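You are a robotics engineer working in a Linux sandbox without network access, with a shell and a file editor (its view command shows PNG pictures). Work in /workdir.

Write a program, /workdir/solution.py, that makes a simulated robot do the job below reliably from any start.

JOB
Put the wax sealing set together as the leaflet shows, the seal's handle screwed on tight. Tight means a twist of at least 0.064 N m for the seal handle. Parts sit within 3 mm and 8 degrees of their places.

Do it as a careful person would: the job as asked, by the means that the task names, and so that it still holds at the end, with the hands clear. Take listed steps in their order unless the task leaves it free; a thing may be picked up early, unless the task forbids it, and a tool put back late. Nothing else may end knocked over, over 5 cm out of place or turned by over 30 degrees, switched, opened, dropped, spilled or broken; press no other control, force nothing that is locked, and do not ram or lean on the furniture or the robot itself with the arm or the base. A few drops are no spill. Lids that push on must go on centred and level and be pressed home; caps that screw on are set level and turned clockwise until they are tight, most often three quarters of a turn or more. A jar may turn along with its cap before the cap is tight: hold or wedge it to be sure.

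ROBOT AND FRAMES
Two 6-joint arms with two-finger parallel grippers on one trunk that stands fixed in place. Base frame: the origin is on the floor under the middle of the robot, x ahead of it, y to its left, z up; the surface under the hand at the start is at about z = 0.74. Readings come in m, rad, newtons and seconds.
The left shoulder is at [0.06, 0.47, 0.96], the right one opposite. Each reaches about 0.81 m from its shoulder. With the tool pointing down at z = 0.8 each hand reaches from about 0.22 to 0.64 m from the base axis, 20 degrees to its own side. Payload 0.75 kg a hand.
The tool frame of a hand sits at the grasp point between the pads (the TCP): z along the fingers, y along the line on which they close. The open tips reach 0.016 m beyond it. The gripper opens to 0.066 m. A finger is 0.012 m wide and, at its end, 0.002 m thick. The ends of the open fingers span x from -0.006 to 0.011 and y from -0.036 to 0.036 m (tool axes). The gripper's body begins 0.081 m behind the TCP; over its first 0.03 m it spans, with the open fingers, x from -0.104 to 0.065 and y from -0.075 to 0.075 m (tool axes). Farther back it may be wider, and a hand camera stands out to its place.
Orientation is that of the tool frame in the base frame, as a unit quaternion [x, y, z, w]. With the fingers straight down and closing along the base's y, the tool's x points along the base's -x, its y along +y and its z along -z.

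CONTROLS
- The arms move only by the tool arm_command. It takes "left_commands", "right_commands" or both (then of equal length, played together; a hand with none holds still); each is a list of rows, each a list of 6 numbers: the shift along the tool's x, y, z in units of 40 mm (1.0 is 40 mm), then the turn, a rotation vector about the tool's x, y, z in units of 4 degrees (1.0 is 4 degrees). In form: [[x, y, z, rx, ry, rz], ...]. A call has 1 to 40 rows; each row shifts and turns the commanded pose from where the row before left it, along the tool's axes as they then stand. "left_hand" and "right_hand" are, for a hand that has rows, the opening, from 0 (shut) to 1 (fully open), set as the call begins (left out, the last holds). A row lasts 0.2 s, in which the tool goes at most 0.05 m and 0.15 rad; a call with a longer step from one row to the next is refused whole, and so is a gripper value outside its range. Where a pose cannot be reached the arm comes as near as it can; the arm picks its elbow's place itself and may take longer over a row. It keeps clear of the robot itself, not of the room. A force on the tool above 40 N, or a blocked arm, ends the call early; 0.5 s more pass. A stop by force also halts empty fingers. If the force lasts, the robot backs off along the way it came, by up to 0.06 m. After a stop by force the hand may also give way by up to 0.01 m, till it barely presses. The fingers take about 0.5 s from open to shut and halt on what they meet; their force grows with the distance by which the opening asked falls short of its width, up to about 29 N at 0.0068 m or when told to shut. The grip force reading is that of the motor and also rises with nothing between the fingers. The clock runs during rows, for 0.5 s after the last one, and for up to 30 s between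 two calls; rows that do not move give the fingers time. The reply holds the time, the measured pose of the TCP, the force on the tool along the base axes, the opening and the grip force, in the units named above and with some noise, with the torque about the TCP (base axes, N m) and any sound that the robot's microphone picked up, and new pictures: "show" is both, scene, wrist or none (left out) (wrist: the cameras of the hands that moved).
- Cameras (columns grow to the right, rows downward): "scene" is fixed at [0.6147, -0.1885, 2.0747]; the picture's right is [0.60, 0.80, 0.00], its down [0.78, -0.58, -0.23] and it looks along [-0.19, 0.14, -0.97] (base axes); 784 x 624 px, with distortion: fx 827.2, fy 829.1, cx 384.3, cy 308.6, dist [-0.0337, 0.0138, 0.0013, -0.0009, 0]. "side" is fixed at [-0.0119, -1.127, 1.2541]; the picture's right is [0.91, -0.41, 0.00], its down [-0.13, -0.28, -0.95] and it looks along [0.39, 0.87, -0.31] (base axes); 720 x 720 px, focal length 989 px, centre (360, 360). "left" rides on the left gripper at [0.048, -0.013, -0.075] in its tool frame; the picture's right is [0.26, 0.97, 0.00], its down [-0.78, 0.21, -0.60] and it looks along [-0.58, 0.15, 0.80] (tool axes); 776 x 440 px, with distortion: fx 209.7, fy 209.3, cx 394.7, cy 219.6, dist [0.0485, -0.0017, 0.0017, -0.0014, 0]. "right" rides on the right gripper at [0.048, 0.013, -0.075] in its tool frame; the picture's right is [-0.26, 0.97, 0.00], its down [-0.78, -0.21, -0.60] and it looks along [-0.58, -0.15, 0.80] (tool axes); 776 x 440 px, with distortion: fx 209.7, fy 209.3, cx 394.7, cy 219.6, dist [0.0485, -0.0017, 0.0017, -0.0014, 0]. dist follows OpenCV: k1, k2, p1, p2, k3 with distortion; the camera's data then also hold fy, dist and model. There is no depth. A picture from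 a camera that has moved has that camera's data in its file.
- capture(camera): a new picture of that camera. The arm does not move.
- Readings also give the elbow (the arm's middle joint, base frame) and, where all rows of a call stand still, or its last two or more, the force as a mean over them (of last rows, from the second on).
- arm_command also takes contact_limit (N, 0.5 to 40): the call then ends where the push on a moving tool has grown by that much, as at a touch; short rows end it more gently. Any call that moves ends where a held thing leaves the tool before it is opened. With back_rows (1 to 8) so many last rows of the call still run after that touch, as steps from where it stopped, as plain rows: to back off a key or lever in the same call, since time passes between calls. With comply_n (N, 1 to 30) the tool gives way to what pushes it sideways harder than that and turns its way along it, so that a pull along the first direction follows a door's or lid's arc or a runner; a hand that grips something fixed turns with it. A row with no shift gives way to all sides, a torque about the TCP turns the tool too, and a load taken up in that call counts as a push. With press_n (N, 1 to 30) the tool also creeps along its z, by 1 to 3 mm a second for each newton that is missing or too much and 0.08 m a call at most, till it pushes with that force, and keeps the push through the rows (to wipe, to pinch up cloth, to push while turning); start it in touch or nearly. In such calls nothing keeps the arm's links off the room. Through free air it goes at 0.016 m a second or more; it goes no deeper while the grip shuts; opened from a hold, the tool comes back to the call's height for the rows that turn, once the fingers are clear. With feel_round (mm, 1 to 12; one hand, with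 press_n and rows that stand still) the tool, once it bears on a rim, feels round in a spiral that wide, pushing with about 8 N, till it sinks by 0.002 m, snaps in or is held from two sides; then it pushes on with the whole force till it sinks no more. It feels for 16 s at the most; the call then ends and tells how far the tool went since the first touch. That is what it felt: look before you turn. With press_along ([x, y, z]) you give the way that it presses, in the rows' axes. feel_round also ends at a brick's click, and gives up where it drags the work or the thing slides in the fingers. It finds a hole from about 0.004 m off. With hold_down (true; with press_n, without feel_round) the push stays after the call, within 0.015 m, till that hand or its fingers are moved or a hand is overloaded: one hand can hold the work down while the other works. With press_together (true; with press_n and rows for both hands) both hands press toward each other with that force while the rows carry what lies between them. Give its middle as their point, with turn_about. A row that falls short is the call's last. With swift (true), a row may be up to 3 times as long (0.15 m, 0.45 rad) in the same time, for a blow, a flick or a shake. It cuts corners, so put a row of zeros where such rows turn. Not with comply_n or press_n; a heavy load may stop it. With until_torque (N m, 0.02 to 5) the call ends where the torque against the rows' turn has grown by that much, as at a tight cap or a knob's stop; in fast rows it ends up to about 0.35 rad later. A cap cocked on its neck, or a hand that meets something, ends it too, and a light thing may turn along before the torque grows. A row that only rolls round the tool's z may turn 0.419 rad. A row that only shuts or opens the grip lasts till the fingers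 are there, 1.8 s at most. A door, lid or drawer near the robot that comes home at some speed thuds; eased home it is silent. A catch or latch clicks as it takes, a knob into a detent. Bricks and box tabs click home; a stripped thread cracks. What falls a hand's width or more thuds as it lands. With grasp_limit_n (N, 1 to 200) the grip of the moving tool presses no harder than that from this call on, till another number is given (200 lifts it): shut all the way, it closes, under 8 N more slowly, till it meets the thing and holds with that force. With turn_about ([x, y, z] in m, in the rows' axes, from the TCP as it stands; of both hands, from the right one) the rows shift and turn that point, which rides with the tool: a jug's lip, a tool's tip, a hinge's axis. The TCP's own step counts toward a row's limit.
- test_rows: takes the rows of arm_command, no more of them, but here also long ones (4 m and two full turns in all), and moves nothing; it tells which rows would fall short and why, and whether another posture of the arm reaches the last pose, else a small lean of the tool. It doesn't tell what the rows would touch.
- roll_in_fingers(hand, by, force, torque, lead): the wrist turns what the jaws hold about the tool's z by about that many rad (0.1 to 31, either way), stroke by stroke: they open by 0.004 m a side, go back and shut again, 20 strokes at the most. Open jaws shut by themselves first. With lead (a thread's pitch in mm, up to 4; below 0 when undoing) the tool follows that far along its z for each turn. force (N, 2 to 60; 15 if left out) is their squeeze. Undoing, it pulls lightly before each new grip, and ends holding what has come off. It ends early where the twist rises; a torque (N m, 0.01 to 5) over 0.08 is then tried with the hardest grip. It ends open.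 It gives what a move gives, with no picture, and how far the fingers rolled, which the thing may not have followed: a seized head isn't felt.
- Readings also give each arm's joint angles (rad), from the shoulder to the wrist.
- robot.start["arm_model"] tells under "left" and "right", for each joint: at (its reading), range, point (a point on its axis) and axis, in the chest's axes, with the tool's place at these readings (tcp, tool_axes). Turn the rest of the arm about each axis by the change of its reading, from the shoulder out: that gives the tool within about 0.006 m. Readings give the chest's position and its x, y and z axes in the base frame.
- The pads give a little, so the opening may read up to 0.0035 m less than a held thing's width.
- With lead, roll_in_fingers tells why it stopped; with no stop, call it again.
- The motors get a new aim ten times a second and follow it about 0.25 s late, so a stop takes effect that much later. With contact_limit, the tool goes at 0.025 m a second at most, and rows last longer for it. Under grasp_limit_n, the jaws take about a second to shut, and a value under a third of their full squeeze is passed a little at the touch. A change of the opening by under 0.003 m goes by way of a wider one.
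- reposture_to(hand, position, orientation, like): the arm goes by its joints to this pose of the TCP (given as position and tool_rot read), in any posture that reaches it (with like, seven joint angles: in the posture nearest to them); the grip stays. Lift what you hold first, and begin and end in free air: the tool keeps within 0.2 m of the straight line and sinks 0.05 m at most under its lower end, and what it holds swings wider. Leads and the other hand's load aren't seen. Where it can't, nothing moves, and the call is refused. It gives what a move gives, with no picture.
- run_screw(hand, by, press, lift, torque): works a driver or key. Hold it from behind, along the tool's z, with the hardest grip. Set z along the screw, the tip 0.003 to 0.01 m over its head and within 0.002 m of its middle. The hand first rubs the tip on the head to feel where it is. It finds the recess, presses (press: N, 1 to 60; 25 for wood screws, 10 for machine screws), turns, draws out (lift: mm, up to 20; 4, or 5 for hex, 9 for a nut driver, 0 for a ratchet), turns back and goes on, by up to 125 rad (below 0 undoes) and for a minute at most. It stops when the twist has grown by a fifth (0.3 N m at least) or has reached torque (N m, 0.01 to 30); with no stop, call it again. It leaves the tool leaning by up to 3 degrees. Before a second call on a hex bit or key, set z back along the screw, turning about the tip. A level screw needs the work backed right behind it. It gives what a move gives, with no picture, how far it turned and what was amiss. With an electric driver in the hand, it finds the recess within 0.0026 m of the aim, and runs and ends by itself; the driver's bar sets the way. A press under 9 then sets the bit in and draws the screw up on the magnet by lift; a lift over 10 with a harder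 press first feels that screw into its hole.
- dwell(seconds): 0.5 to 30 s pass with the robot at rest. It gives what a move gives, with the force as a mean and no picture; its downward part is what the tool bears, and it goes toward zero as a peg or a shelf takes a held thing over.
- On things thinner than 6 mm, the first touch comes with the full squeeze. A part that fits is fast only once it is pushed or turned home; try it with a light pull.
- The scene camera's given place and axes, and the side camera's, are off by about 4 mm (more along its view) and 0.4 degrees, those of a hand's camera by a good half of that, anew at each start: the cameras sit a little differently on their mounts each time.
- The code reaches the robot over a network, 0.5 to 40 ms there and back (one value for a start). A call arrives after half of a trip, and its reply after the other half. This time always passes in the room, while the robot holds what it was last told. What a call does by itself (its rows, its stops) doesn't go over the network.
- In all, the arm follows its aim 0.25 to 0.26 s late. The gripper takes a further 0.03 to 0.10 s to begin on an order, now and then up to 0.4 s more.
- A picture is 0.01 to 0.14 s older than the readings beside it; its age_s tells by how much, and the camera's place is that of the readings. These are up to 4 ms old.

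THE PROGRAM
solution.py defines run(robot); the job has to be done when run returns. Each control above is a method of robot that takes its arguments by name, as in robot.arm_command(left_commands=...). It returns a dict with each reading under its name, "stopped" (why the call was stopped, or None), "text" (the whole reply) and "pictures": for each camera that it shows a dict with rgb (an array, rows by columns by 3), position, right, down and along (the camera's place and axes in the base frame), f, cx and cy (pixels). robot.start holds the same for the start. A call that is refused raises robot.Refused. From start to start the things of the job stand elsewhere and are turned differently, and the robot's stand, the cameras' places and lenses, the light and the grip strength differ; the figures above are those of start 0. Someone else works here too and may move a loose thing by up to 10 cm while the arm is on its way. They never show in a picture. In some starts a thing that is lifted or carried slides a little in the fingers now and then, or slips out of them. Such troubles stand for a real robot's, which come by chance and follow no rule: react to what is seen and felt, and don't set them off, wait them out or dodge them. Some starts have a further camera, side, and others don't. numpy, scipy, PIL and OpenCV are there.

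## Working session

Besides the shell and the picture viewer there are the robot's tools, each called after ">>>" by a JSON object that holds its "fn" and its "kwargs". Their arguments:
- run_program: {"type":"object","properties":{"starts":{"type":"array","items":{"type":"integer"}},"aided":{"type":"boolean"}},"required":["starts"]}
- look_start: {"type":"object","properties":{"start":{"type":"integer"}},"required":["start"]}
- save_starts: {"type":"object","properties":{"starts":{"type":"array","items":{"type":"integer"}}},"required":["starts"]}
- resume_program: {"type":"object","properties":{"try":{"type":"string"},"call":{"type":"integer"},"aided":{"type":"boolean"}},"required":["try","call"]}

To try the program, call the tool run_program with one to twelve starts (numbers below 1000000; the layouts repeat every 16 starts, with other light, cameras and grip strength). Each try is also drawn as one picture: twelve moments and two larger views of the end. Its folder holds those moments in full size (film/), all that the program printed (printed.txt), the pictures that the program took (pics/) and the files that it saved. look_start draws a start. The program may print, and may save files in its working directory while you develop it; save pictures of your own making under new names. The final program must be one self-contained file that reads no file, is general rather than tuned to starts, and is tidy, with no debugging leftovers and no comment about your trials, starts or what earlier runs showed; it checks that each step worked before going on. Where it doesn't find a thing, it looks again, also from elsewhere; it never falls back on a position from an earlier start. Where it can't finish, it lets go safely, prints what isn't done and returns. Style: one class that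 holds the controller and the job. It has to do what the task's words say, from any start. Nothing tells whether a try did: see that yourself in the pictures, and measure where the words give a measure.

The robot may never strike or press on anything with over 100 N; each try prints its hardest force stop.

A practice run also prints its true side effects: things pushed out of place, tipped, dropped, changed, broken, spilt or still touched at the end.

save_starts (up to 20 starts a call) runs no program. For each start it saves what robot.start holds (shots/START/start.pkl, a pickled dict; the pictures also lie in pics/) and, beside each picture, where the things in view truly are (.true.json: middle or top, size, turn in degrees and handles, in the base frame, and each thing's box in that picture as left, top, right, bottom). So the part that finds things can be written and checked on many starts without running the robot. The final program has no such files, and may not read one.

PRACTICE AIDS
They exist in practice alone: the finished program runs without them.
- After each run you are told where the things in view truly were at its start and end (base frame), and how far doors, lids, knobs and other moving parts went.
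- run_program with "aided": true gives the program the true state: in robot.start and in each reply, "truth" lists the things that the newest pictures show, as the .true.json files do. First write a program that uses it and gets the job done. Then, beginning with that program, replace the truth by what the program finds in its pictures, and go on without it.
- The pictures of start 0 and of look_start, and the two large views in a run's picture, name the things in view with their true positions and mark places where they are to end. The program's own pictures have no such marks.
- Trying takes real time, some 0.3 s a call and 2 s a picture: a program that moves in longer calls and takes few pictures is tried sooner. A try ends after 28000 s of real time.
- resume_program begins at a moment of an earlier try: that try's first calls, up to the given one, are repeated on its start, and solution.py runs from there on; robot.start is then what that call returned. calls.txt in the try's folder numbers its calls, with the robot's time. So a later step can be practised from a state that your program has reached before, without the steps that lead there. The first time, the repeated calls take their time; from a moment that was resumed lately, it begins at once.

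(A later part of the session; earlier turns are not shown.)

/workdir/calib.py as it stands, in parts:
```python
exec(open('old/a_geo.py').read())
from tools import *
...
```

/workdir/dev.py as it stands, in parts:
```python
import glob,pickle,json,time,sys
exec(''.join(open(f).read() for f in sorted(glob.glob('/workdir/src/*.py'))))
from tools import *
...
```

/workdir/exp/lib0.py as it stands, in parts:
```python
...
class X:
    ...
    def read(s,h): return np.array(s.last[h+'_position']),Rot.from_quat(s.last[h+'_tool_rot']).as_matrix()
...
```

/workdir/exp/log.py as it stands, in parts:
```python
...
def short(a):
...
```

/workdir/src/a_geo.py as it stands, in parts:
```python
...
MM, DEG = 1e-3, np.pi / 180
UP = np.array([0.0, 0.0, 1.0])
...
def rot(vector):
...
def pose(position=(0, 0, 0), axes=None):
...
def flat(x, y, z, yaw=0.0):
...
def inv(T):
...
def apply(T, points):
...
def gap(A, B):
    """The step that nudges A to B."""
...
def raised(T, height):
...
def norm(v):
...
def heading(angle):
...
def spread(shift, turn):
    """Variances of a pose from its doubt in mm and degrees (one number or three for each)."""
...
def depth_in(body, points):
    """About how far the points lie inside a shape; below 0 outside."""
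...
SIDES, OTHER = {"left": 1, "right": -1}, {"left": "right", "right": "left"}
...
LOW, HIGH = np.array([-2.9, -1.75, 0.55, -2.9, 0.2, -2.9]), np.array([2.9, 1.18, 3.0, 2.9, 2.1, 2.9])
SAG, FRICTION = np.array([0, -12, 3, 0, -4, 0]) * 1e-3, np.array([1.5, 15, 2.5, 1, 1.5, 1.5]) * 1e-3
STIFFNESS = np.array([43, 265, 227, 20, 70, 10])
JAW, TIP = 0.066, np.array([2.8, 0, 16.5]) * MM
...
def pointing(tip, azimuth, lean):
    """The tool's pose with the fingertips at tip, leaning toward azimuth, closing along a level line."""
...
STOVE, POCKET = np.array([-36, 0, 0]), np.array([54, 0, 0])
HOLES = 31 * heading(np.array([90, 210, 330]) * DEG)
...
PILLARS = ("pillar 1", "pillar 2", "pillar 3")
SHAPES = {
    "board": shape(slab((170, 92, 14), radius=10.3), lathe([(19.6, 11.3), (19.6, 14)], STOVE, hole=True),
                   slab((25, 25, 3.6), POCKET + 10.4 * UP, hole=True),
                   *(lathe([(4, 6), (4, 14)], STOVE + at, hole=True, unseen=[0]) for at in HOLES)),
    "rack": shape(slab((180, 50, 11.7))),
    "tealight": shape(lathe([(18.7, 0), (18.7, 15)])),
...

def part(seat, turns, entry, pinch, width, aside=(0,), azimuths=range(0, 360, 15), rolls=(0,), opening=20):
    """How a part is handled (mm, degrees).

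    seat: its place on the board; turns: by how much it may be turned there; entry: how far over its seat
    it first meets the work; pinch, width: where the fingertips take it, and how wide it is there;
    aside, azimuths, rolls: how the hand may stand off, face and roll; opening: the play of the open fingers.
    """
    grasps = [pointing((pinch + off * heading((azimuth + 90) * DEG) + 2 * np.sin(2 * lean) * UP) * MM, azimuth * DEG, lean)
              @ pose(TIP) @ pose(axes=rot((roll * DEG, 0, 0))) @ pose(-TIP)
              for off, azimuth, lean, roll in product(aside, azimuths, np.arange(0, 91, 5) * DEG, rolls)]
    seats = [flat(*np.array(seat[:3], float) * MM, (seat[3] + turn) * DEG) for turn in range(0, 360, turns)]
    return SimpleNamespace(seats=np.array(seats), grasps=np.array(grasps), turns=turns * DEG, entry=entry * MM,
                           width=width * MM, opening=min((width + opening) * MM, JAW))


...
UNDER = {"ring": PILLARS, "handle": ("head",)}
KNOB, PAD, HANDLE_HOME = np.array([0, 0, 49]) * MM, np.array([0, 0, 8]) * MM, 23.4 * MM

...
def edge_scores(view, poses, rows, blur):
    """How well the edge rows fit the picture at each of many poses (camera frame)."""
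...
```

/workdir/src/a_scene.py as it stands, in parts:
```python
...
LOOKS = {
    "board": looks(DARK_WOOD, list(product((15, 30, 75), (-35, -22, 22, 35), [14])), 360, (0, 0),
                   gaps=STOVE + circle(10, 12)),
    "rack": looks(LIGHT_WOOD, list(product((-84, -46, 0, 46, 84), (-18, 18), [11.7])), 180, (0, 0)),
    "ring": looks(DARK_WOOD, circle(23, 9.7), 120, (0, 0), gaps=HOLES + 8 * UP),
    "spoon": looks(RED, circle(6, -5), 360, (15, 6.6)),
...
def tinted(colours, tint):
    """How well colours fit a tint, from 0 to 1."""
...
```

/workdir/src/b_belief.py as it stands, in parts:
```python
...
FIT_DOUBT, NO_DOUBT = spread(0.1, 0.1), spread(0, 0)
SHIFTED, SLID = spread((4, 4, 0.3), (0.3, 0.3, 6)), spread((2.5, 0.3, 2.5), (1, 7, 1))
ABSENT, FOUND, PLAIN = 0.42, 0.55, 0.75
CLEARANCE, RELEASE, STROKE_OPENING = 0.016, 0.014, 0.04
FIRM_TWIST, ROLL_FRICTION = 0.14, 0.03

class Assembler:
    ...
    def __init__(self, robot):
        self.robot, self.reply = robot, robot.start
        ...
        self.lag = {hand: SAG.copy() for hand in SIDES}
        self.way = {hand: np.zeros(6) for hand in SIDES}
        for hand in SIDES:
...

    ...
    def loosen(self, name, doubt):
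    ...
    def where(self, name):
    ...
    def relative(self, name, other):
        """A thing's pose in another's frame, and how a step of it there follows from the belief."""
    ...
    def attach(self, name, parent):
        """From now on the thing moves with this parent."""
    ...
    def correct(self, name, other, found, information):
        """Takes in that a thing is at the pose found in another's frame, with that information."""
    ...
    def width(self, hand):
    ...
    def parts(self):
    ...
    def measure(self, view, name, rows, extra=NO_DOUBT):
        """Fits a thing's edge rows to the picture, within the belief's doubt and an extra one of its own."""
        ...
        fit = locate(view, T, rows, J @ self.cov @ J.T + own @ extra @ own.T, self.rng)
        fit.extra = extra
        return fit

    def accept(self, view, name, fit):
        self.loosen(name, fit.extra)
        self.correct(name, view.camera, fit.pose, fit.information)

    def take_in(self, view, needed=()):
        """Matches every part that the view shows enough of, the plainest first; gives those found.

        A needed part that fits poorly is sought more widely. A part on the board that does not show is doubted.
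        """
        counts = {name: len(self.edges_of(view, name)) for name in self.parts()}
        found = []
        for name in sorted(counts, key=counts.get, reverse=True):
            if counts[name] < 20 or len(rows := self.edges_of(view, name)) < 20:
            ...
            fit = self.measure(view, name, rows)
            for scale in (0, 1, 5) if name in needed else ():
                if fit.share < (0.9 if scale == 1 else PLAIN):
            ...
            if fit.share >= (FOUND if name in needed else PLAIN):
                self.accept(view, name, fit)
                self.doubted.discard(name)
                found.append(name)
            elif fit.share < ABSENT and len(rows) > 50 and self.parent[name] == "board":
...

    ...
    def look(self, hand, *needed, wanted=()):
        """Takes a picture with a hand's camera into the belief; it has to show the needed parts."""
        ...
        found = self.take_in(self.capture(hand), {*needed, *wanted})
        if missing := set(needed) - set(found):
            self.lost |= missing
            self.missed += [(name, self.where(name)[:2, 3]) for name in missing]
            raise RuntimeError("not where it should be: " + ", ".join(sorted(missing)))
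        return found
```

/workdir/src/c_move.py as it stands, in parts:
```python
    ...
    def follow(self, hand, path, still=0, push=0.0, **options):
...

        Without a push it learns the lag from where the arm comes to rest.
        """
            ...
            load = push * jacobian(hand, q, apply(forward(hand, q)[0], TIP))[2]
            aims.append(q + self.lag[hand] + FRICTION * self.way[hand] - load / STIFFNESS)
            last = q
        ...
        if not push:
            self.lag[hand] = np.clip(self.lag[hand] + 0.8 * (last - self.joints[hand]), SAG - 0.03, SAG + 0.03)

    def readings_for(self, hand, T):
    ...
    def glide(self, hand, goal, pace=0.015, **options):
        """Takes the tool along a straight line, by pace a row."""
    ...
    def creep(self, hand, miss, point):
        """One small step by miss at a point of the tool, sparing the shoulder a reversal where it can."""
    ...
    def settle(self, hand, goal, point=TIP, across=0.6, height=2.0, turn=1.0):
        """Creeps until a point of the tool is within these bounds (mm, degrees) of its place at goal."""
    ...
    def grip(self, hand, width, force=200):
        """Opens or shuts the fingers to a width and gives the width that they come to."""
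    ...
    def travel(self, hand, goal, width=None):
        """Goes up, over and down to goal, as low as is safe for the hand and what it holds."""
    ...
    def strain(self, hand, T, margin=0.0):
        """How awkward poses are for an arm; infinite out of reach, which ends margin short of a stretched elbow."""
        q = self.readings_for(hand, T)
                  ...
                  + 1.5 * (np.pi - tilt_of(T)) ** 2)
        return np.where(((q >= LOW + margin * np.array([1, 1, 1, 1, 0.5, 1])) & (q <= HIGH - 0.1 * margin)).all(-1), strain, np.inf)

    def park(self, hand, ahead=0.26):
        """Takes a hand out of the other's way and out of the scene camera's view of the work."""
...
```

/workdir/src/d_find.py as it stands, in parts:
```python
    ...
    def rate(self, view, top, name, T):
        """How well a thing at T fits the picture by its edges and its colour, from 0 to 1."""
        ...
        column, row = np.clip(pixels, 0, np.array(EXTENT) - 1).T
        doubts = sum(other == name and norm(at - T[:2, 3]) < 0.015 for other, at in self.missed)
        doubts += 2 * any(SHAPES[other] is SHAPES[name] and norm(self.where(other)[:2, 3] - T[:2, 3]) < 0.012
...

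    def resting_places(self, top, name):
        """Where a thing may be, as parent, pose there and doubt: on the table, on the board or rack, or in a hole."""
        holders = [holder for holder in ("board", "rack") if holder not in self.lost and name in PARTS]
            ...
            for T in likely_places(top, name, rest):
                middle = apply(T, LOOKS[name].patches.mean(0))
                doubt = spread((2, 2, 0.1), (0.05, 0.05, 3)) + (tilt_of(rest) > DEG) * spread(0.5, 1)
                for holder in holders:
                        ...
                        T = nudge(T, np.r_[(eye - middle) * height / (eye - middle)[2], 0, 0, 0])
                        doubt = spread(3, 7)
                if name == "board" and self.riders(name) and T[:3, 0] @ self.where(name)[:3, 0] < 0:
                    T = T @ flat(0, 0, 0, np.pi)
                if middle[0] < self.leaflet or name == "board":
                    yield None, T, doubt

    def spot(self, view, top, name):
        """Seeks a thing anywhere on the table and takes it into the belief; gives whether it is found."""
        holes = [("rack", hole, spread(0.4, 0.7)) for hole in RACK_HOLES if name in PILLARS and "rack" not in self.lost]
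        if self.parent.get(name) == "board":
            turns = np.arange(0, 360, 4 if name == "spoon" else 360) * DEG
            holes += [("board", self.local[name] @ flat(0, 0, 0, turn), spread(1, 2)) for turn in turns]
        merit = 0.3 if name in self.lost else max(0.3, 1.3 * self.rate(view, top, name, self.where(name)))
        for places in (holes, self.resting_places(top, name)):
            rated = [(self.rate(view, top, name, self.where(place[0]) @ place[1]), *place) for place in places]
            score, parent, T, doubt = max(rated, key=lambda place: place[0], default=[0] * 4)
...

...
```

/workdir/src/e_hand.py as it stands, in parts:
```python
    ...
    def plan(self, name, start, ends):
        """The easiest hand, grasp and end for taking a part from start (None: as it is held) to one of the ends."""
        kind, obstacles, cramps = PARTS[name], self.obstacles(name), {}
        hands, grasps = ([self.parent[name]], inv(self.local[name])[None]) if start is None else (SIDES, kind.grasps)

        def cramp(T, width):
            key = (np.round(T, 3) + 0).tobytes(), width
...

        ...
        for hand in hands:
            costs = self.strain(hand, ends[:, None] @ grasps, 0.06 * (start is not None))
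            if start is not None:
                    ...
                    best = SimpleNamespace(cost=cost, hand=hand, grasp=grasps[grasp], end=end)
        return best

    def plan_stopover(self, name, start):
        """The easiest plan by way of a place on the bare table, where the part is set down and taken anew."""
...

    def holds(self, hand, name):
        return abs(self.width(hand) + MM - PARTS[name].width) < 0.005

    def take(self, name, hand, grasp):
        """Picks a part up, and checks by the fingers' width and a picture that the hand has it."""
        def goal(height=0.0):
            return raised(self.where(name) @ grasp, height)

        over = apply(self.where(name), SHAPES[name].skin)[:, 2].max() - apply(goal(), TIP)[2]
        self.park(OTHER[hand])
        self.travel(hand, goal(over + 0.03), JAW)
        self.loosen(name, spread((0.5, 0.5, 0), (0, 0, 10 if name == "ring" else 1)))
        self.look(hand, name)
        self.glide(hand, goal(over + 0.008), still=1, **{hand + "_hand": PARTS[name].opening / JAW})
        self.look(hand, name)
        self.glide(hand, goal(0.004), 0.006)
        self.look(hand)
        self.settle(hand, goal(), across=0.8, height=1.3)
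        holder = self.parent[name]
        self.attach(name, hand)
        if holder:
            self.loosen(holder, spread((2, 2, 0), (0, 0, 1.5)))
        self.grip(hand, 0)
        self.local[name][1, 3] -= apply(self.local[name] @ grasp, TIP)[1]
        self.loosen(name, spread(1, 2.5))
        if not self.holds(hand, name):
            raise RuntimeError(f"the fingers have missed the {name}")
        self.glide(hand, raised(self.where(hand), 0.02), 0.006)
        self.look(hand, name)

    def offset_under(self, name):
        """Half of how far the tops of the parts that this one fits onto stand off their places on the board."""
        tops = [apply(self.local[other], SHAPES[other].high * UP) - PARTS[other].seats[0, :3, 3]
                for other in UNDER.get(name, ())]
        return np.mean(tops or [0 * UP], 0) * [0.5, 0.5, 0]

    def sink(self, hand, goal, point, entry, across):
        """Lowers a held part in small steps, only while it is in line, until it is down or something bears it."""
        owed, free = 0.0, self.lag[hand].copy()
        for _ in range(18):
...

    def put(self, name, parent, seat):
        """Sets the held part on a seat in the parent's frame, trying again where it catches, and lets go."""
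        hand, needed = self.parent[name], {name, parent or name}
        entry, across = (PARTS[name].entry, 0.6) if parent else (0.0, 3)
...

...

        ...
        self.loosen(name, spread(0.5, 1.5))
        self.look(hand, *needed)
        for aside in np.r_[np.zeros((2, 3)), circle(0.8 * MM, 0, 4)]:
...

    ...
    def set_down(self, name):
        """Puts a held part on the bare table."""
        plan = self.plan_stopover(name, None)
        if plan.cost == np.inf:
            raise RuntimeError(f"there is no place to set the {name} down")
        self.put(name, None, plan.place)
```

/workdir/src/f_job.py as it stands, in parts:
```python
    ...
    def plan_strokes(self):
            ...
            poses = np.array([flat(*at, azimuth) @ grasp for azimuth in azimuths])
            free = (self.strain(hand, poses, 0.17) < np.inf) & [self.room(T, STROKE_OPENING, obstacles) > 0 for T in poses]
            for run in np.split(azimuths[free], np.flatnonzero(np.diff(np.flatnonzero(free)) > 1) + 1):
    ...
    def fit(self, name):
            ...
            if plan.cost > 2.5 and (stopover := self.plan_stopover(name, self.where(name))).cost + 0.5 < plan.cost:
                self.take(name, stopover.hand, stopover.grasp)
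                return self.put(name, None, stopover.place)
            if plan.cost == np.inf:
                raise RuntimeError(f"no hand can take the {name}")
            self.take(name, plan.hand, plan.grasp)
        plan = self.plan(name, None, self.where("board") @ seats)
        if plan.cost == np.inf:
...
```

View /workdir/v/a.png

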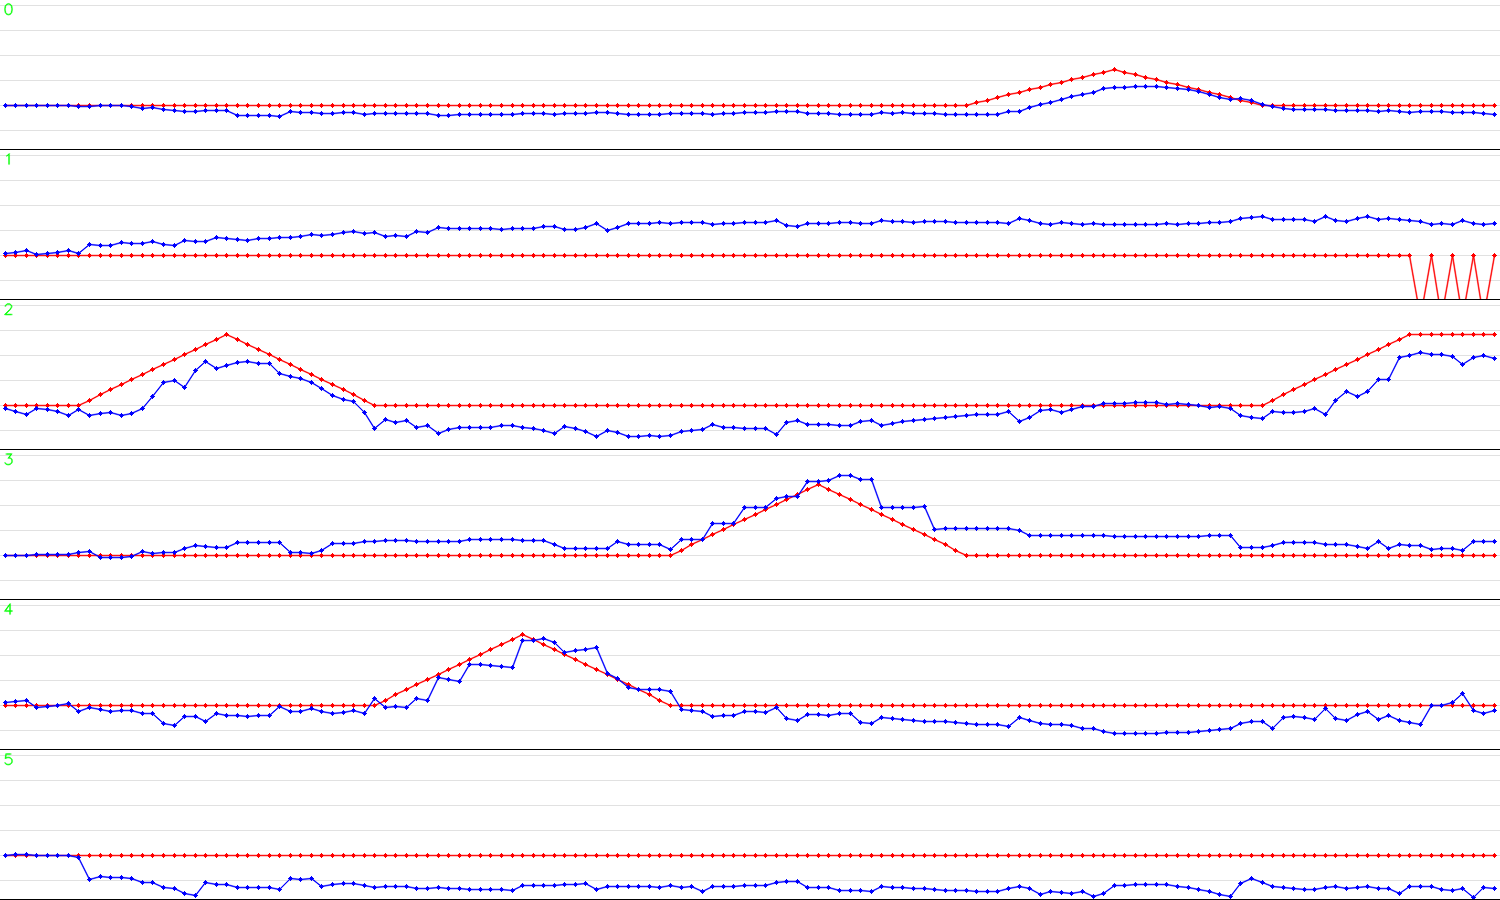

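```bash
cd /workdir && cat > ed.py <<'E'
G,S,B,C,D,H,J=['/workdir/src/'+x for x in('a_geo.py','a_scene.py','b_belief.py','c_move.py','d_find.py','e_hand.py','f_job.py')]
def sub(f,a,b,n=1):
    s=open(f).read(); assert s.count(a)>=1,(f,a); assert n==0 or s.count(a)==n,(f,a,s.count(a)); open(f,'w').write(s.replace(a,b))
def between(f,a,b,new):
    s=open(f).read(); i=s.index(a); j=s.index(b,i) if b else len(s); open(f,'w').write(s[:i]+new+s[j:])
E
cp -r src old/src_019 && python - <<'E'
from ed import *
between(G,'def part(seat','UNDER = ','''def grips(pinch, width, azimuths=range(0, 360, 15), aside=(0,), rolls=(0,), cost=0.0):
    """Ways to take a part (mm, degrees), each as the tool's pose on it, the part's width there and a cost.

    pinch: where the fingertips take it; azimuths, aside, rolls: how the hand may face, stand off and roll.
    """
    return [(pointing((pinch + off * heading((azimuth + 90) * DEG) + 2 * np.sin(2 * lean) * UP) * MM, azimuth * DEG, lean)
             @ pose(TIP) @ pose(axes=rot((roll * DEG, 0, 0))) @ pose(-TIP), width * MM, cost)
            for off, azimuth, lean, roll in product(aside, azimuths, np.arange(0, 71, 5) * DEG, rolls)]


def part(seat, turns, entry, ways):
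    """How a part is handled (mm, degrees).

    seat: its place on the board; turns: by how much it may be turned there; entry: how far over its seat
    it first meets the work; ways: its grips.
    """
    seats = [flat(*np.array(seat[:3], float) * MM, (seat[3] + turn) * DEG) for turn in range(0, 360, turns)]
    grasps, widths, costs = map(np.array, zip(*ways))
    return SimpleNamespace(seats=np.array(seats), turns=turns * DEG, entry=entry * MM,
                           grasps=grasps, widths=widths, costs=costs)


PARTS = {
    "tealight": part((-36, 0, 11.3, 0), 15, 2.7, grips((0, 0, 8), 37.5)),
    **{name: part((*(STOVE + at)[:2], 7, 0), 15, 7, grips((0, 0, 30), 12)) for name, at in zip(PILLARS, HOLES)},
    "ring": part((-36, 0, 56, 0), 120, 7, grips((0, 0, 4), 25, aside=(-29.5, 29.5))),
    "spoon": part((-36, 0, 67.5, -35), 360, 12, grips((62, 0, -2), 11.4, (0, 180), rolls=range(-30, 31, 10))),
    "head": part((54, 0, 10.4, 0), 90, 3.6, grips((0, 0, 7.5), 24, (0, 90, 180, 270)) + grips((0, 0, 14.5), 4, cost=0.8)),
    "handle": part((54, 0, 27.3, 0), 15, 3.7, grips((0, 0, 43), 23.5)),
}
''')
sub(G,'KNOB, PAD, HANDLE_HOME','RING_HOLES = np.concatenate([piece.rims[len(piece.rims) // 2:] for piece in SHAPES["ring"].pieces[2:]])\nKNOB, PAD, HANDLE_HOME')
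sub(G,'np.array([0, -12, 3, 0, -4, 0]) * 1e-3, np.array([1.5, 15, 2.5, 1, 1.5, 1.5])','np.array([0, -16, 7, 0, -7, 0]) * 1e-3, np.array([1.5, 19, 2.5, 1, 1.5, 1.5])')
# belief
sub(B,'SHIFTED, SLID = spread((4, 4, 0.3), (0.3, 0.3, 6)), spread((2.5, 0.3, 2.5), (1, 7, 1))',
 'SHIFTED, SLID, JOLTED = spread((4, 4, 0.3), (0.3, 0.3, 6)), spread((2.5, 0.3, 2.5), (1, 7, 1)), spread(3, 5)')
sub(B,'ABSENT, FOUND, PLAIN = 0.42, 0.55, 0.75','ABSENT, FOUND, PLAIN, FAINT = 0.42, 0.55, 0.75, {"tealight": 0.8}')
sub(B,'CLEARANCE, RELEASE, STROKE_OPENING = 0.016, 0.014, 0.04','CLEARANCE, PLAY, RELEASE, STROKE_OPENING = 0.016, 0.019, 0.014, 0.04')
sub(B,'''        self.way = {hand''','''        self.friction = {hand: FRICTION.copy() for hand in SIDES}
        self.way = {hand''')
sub(B,'''        fit.extra = extra
''','''        fit.extra, fit.share = extra, fit.share / FAINT.get(name, 1)
''')
sub(B,'''        self.correct(name, view.camera, fit.pose, fit.information)

''','''        self.correct(name, view.camera, fit.pose, fit.information)

    def turn_ring(self, view):
        """Only its three small holes tell how the ring is turned, so all turns are tried."""
        T, turns = self.relative("ring", view.camera)[0], np.arange(-60, 60) * DEG
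        scores = edge_scores(view, np.array([T @ flat(0, 0, 0, turn) for turn in turns]), RING_HOLES, 1)
        if scores.max() > 1.15 * scores[np.abs(turns) < 2.5 * DEG].max() + 0.01:
            self.local["ring"] = self.local["ring"] @ flat(0, 0, 0, turns[scores.argmax()])

''')
between(B,'            for scale in (0, 1, 5)','                self.accept(view, name, fit)','''            moved = SLID if self.parent[name] in SIDES else SHIFTED
            for extra, below, least in [(NO_DOUBT, PLAIN, FOUND), (moved, 0.9, 0.6), (JOLTED, 0.7, 0.7), (5 * moved, 0.7, PLAIN)]:
                if name in needed and fit.share < below:
                    wider = self.measure(view, name, rows, extra)
                    fit = wider if wider.share > max(fit.share + 0.08, least) else fit
            if fit.share >= (FOUND if name in needed else PLAIN):
''')
sub(B,'''                self.doubted.discard(name)
''','''                if name == "ring" and name in needed:
                    self.turn_ring(view)
                self.doubted.discard(name)
''')
between(B,'        if missing := set(needed)',None,'''        if missing := set(needed) - set(found):
            raise self.loss("not where it should be", *missing)
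        return found

    def loss(self, trouble, *names):
        """Counts these things as lost, notes where they were missed, and gives the error to raise."""
        self.lost.update(names)
        self.missed += [(name, self.where(name)[:2, 3]) for name in names]
        return RuntimeError(f"{trouble}: {', '.join(sorted(names))}")
''')
# moving
sub(C,'FRICTION * self.way[hand] - load','self.friction[hand] * self.way[hand] - load')
sub(C,'''            self.lag[hand] = np.clip(self.lag[hand] + 0.8 * (last - self.joints[hand]), SAG - 0.03, SAG + 0.03)
''','''            short = 0.8 * (last - self.joints[hand])
            wider = np.clip(self.friction[hand][1] + short[1] * self.way[hand][1] / 2, 0.01, 0.028) - self.friction[hand][1]
            self.friction[hand][1] += wider
            short[1] -= wider * self.way[hand][1]
            self.lag[hand] = np.clip(self.lag[hand] + short, SAG - 0.035, SAG + 0.035)
''')
sub(C,'''        Without a push it learns the lag from where the arm comes to rest.''','''        Without a push it learns the lag, and the shoulder's friction, from where the arm comes to rest.''')
sub(C,'''        """How awkward poses are for an arm; infinite out of reach, which ends margin short of a stretched elbow."""''','''        """How awkward poses are for an arm: very much so within margin of a joint's end, and infinite out of reach."""''')
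sub(C,'''        return np.where(((q >= LOW + margin * np.array([1, 1, 1, 1, 0.5, 1])) & (q <= HIGH - 0.1 * margin)).all(-1), strain, np.inf)''',
'''        slack = np.minimum((q - LOW) * [1, 1, 1, 1, 2, 1], 10 * (HIGH - q)).min(-1)
        return np.where(slack < 0, np.inf, strain + AWKWARD * (slack < margin))''')
sub(B,'FIRM_TWIST, ROLL_FRICTION','AWKWARD = 20.0\nFIRM_TWIST, ROLL_FRICTION')
sub(J,'self.strain(hand, poses, 0.17) < np.inf','self.strain(hand, poses, 0.17) < AWKWARD')
# finding
between(D,'        doubts = sum(','    def resting_places','''        patches = apply(T, look.patches)
        if any(depth_in(SHAPES[other], apply(inv(self.where(other)), patches)).max() > -3 * MM
               for other in set(self.parts()) - self.lost - {name}):
            return 0.0
        misses = sum(other == name and norm(at - T[:2, 3]) < 0.015 for other, at in self.missed)
        return fit.share ** 2 * np.sqrt(tinted(top.colours[row, column], look.tint).mean()) * 0.75 ** misses

''')
sub(D,'''"""Where a thing may be, as parent, pose there and doubt: on the table, on the board or rack, or in a hole."""''','''"""Where a thing may lie, on the table, the board or the rack, as odds, parent, pose and doubt."""''')
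sub(D,'''                middle = apply(T, LOOKS[name].patches.mean(0))
''','''                middle, odds = apply(T, LOOKS[name].patches.mean(0)), 1.0
''')
sub(D,'doubt = spread(3, 7)\n','doubt, odds = spread(3, 7), 0.55\n')
sub(D,'yield None, T, doubt','yield odds, None, T, doubt')
sub(D,'holes = [("rack", hole','holes = [(1.7, "rack", hole')
sub(D,'holes += [("board", self','holes += [(1.3, "board", self')
sub(D,'''rated = [(self.rate(view, top, name, self.where(place[0]) @ place[1]), *place) for place in places]''','''rated = [(odds * self.rate(view, top, name, self.where(parent) @ T), parent, T, doubt)
                     for odds, parent, T, doubt in places]''')
# planning, taking, putting
between(H,'        hands, grasps = (','        def cramp','''        hands, grasps, widths, costs = SIDES, kind.grasps, kind.widths, kind.costs
        if start is None:
            hands, grasps, widths, costs = [self.parent[name]], inv(self.local[name])[None], [self.width(self.parent[name])], 0

''')
between(H,'            costs = self.strain(hand, ends','        return best\n\n    def plan_stopover','''            strains = costs + self.strain(hand, ends[:, None] @ grasps, 0.06 * (start is not None))
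            if start is not None:
                strains = strains + self.strain(hand, start @ grasps, 0.06)
            for end, k in zip(*np.unravel_index(np.argsort(strains, None), strains.shape)):
                cost = strains[end, k]
                if cost >= best.cost:
                    break
                if start is not None:
                    cost += cramp(start @ grasps[k], widths[k] + PLAY)
                if cost < best.cost:
                    cost += cramp(ends[end] @ grasps[k], widths[k] + RELEASE)
                if cost < best.cost:
                    best = SimpleNamespace(cost=cost, hand=hand, grasp=grasps[k], width=widths[k], end=end)
''')
between(H,'    def holds(self','    def offset_under','''    def holds(self, hand, name):
        return self.width(hand) > 0.5 * MM and np.abs(self.width(hand) + MM - PARTS[name].widths).min() < 0.005

    def take(self, name, plan):
        """Picks a part up, and checks by the fingers' width and a picture that the hand has it.

        Gives False, with the hand still clear, if a closer look shows that the plan does not fit.
        """
        hand, grasp, planned = plan.hand, plan.grasp, self.where(name) @ plan.grasp

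        def goal(height=0.0):
            return raised(self.where(name) @ grasp, height)

        over = apply(self.where(name), SHAPES[name].skin)[:, 2].max() - apply(goal(), TIP)[2]
        self.park(OTHER[hand])
        self.travel(hand, goal(over + 0.03), JAW)
        self.loosen(name, spread((0.5, 0.5, 0), (0, 0, 1)))
        self.look(hand, name)
        if norm(gap(planned, goal()) * [1, 1, 1, 0.06, 0.06, 0.06]) > 0.012:
            return False
        self.glide(hand, goal(over + 0.008), still=1, **{hand + "_hand": min((plan.width + PLAY) / JAW, 1.0)})
        self.look(hand, name)
        self.glide(hand, goal(0.004), 0.006)
        self.look(hand)
        self.settle(hand, goal(), across=0.8, height=1.3)
        holder = self.parent[name]
        self.attach(name, hand)
        if holder:
            self.loosen(holder, spread((2, 2, 0), (0, 0, 1.5)))
        self.grip(hand, 0)
        self.local[name][1, 3] -= apply(self.local[name] @ grasp, TIP)[1]
        self.loosen(name, spread(1, 2.5))
        if not self.holds(hand, name):
            raise self.loss("missed by the fingers", name)
        self.glide(hand, raised(self.where(hand), 0.02), 0.006)
        self.look(hand, name)
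        return True

''')
between(H,'        owed, free = 0.0','    def put(self','''        owed, free = 0.0, (self.lag[hand].copy(), self.friction[hand].copy())
        for _ in range(26):
            miss = self.miss(hand, goal, point)
            height = -miss[2]
            if height < -0.7 * MM:
                break
            lined = norm(miss[:2]) < across * MM or height < entry - 1.5 * MM
            miss = 0.7 * miss
            miss[2] = -2.2 * MM if lined else min(0, entry + 2 * MM - height)
            self.creep(hand, miss, point)
            went = height + self.miss(hand, goal, point)[2]
            owed = max(0, owed - miss[2] - went) * (1 if went < MM and height - went < entry + 2 * MM else 0.5)
            if owed < 2 * MM:
                free = self.lag[hand].copy(), self.friction[hand].copy()
            if owed > 9 * MM or (went < 0.3 * MM and owed > 3 * MM and self.reply[hand + "_contact_force"][2] > 7):
                break
        self.lag[hand], self.friction[hand] = free

''')
sub(H,'hand, needed = self.parent[name], {name, parent or name}','hand, needed = self.parent[name], [name, parent] if parent else []')
sub(H,'self.look(hand, *needed)','self.look(hand, *needed, wanted=[name])',0)
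sub(J,'''                self.take(name, stopover.hand, stopover.grasp)
                return self.put(name, None, stopover.place)
            if plan.cost == np.inf:
                raise RuntimeError(f"no hand can take the {name}")
            self.take(name, plan.hand, plan.grasp)
''','''                if self.take(name, stopover):
                    self.put(name, None, stopover.place)
                return
            if plan.cost == np.inf:
                raise self.loss("out of the hands' reach", name)
            if not self.take(name, plan):
                return
''')
sub(J,'''        if plan.cost == np.inf:
            return self.set_down(name)''','''        if plan.cost == np.inf or self.fumbles.pop(name, 0) >= 2:
            return self.set_down(name)''')
E
sed -n '/def recover/,/def advance/p' src/f_job.py
```

```text
    def recover(self):
        """After a failed step: frees the hands of what they do not really hold, lifts them, and looks anew."""
        for hand in SIDES:
            self.lag[hand] = SAG.copy()
            if (name := self.held(hand)) and not self.holds(hand, name):
                self.attach(name, None)
                self.lost.add(name)
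            elif name:
                self.lost.discard(name)
            if not self.held(hand) and self.width(hand) < JAW - RELEASE:
                self.grip(hand, self.width(hand) + RELEASE)
            if (height := TABLE + 0.11 - apply(self.where(hand), TIP)[2]) > 0:
                self.glide(hand, raised(self.where(hand), height), 0.01)
        self.survey()

    def advance(self):
```

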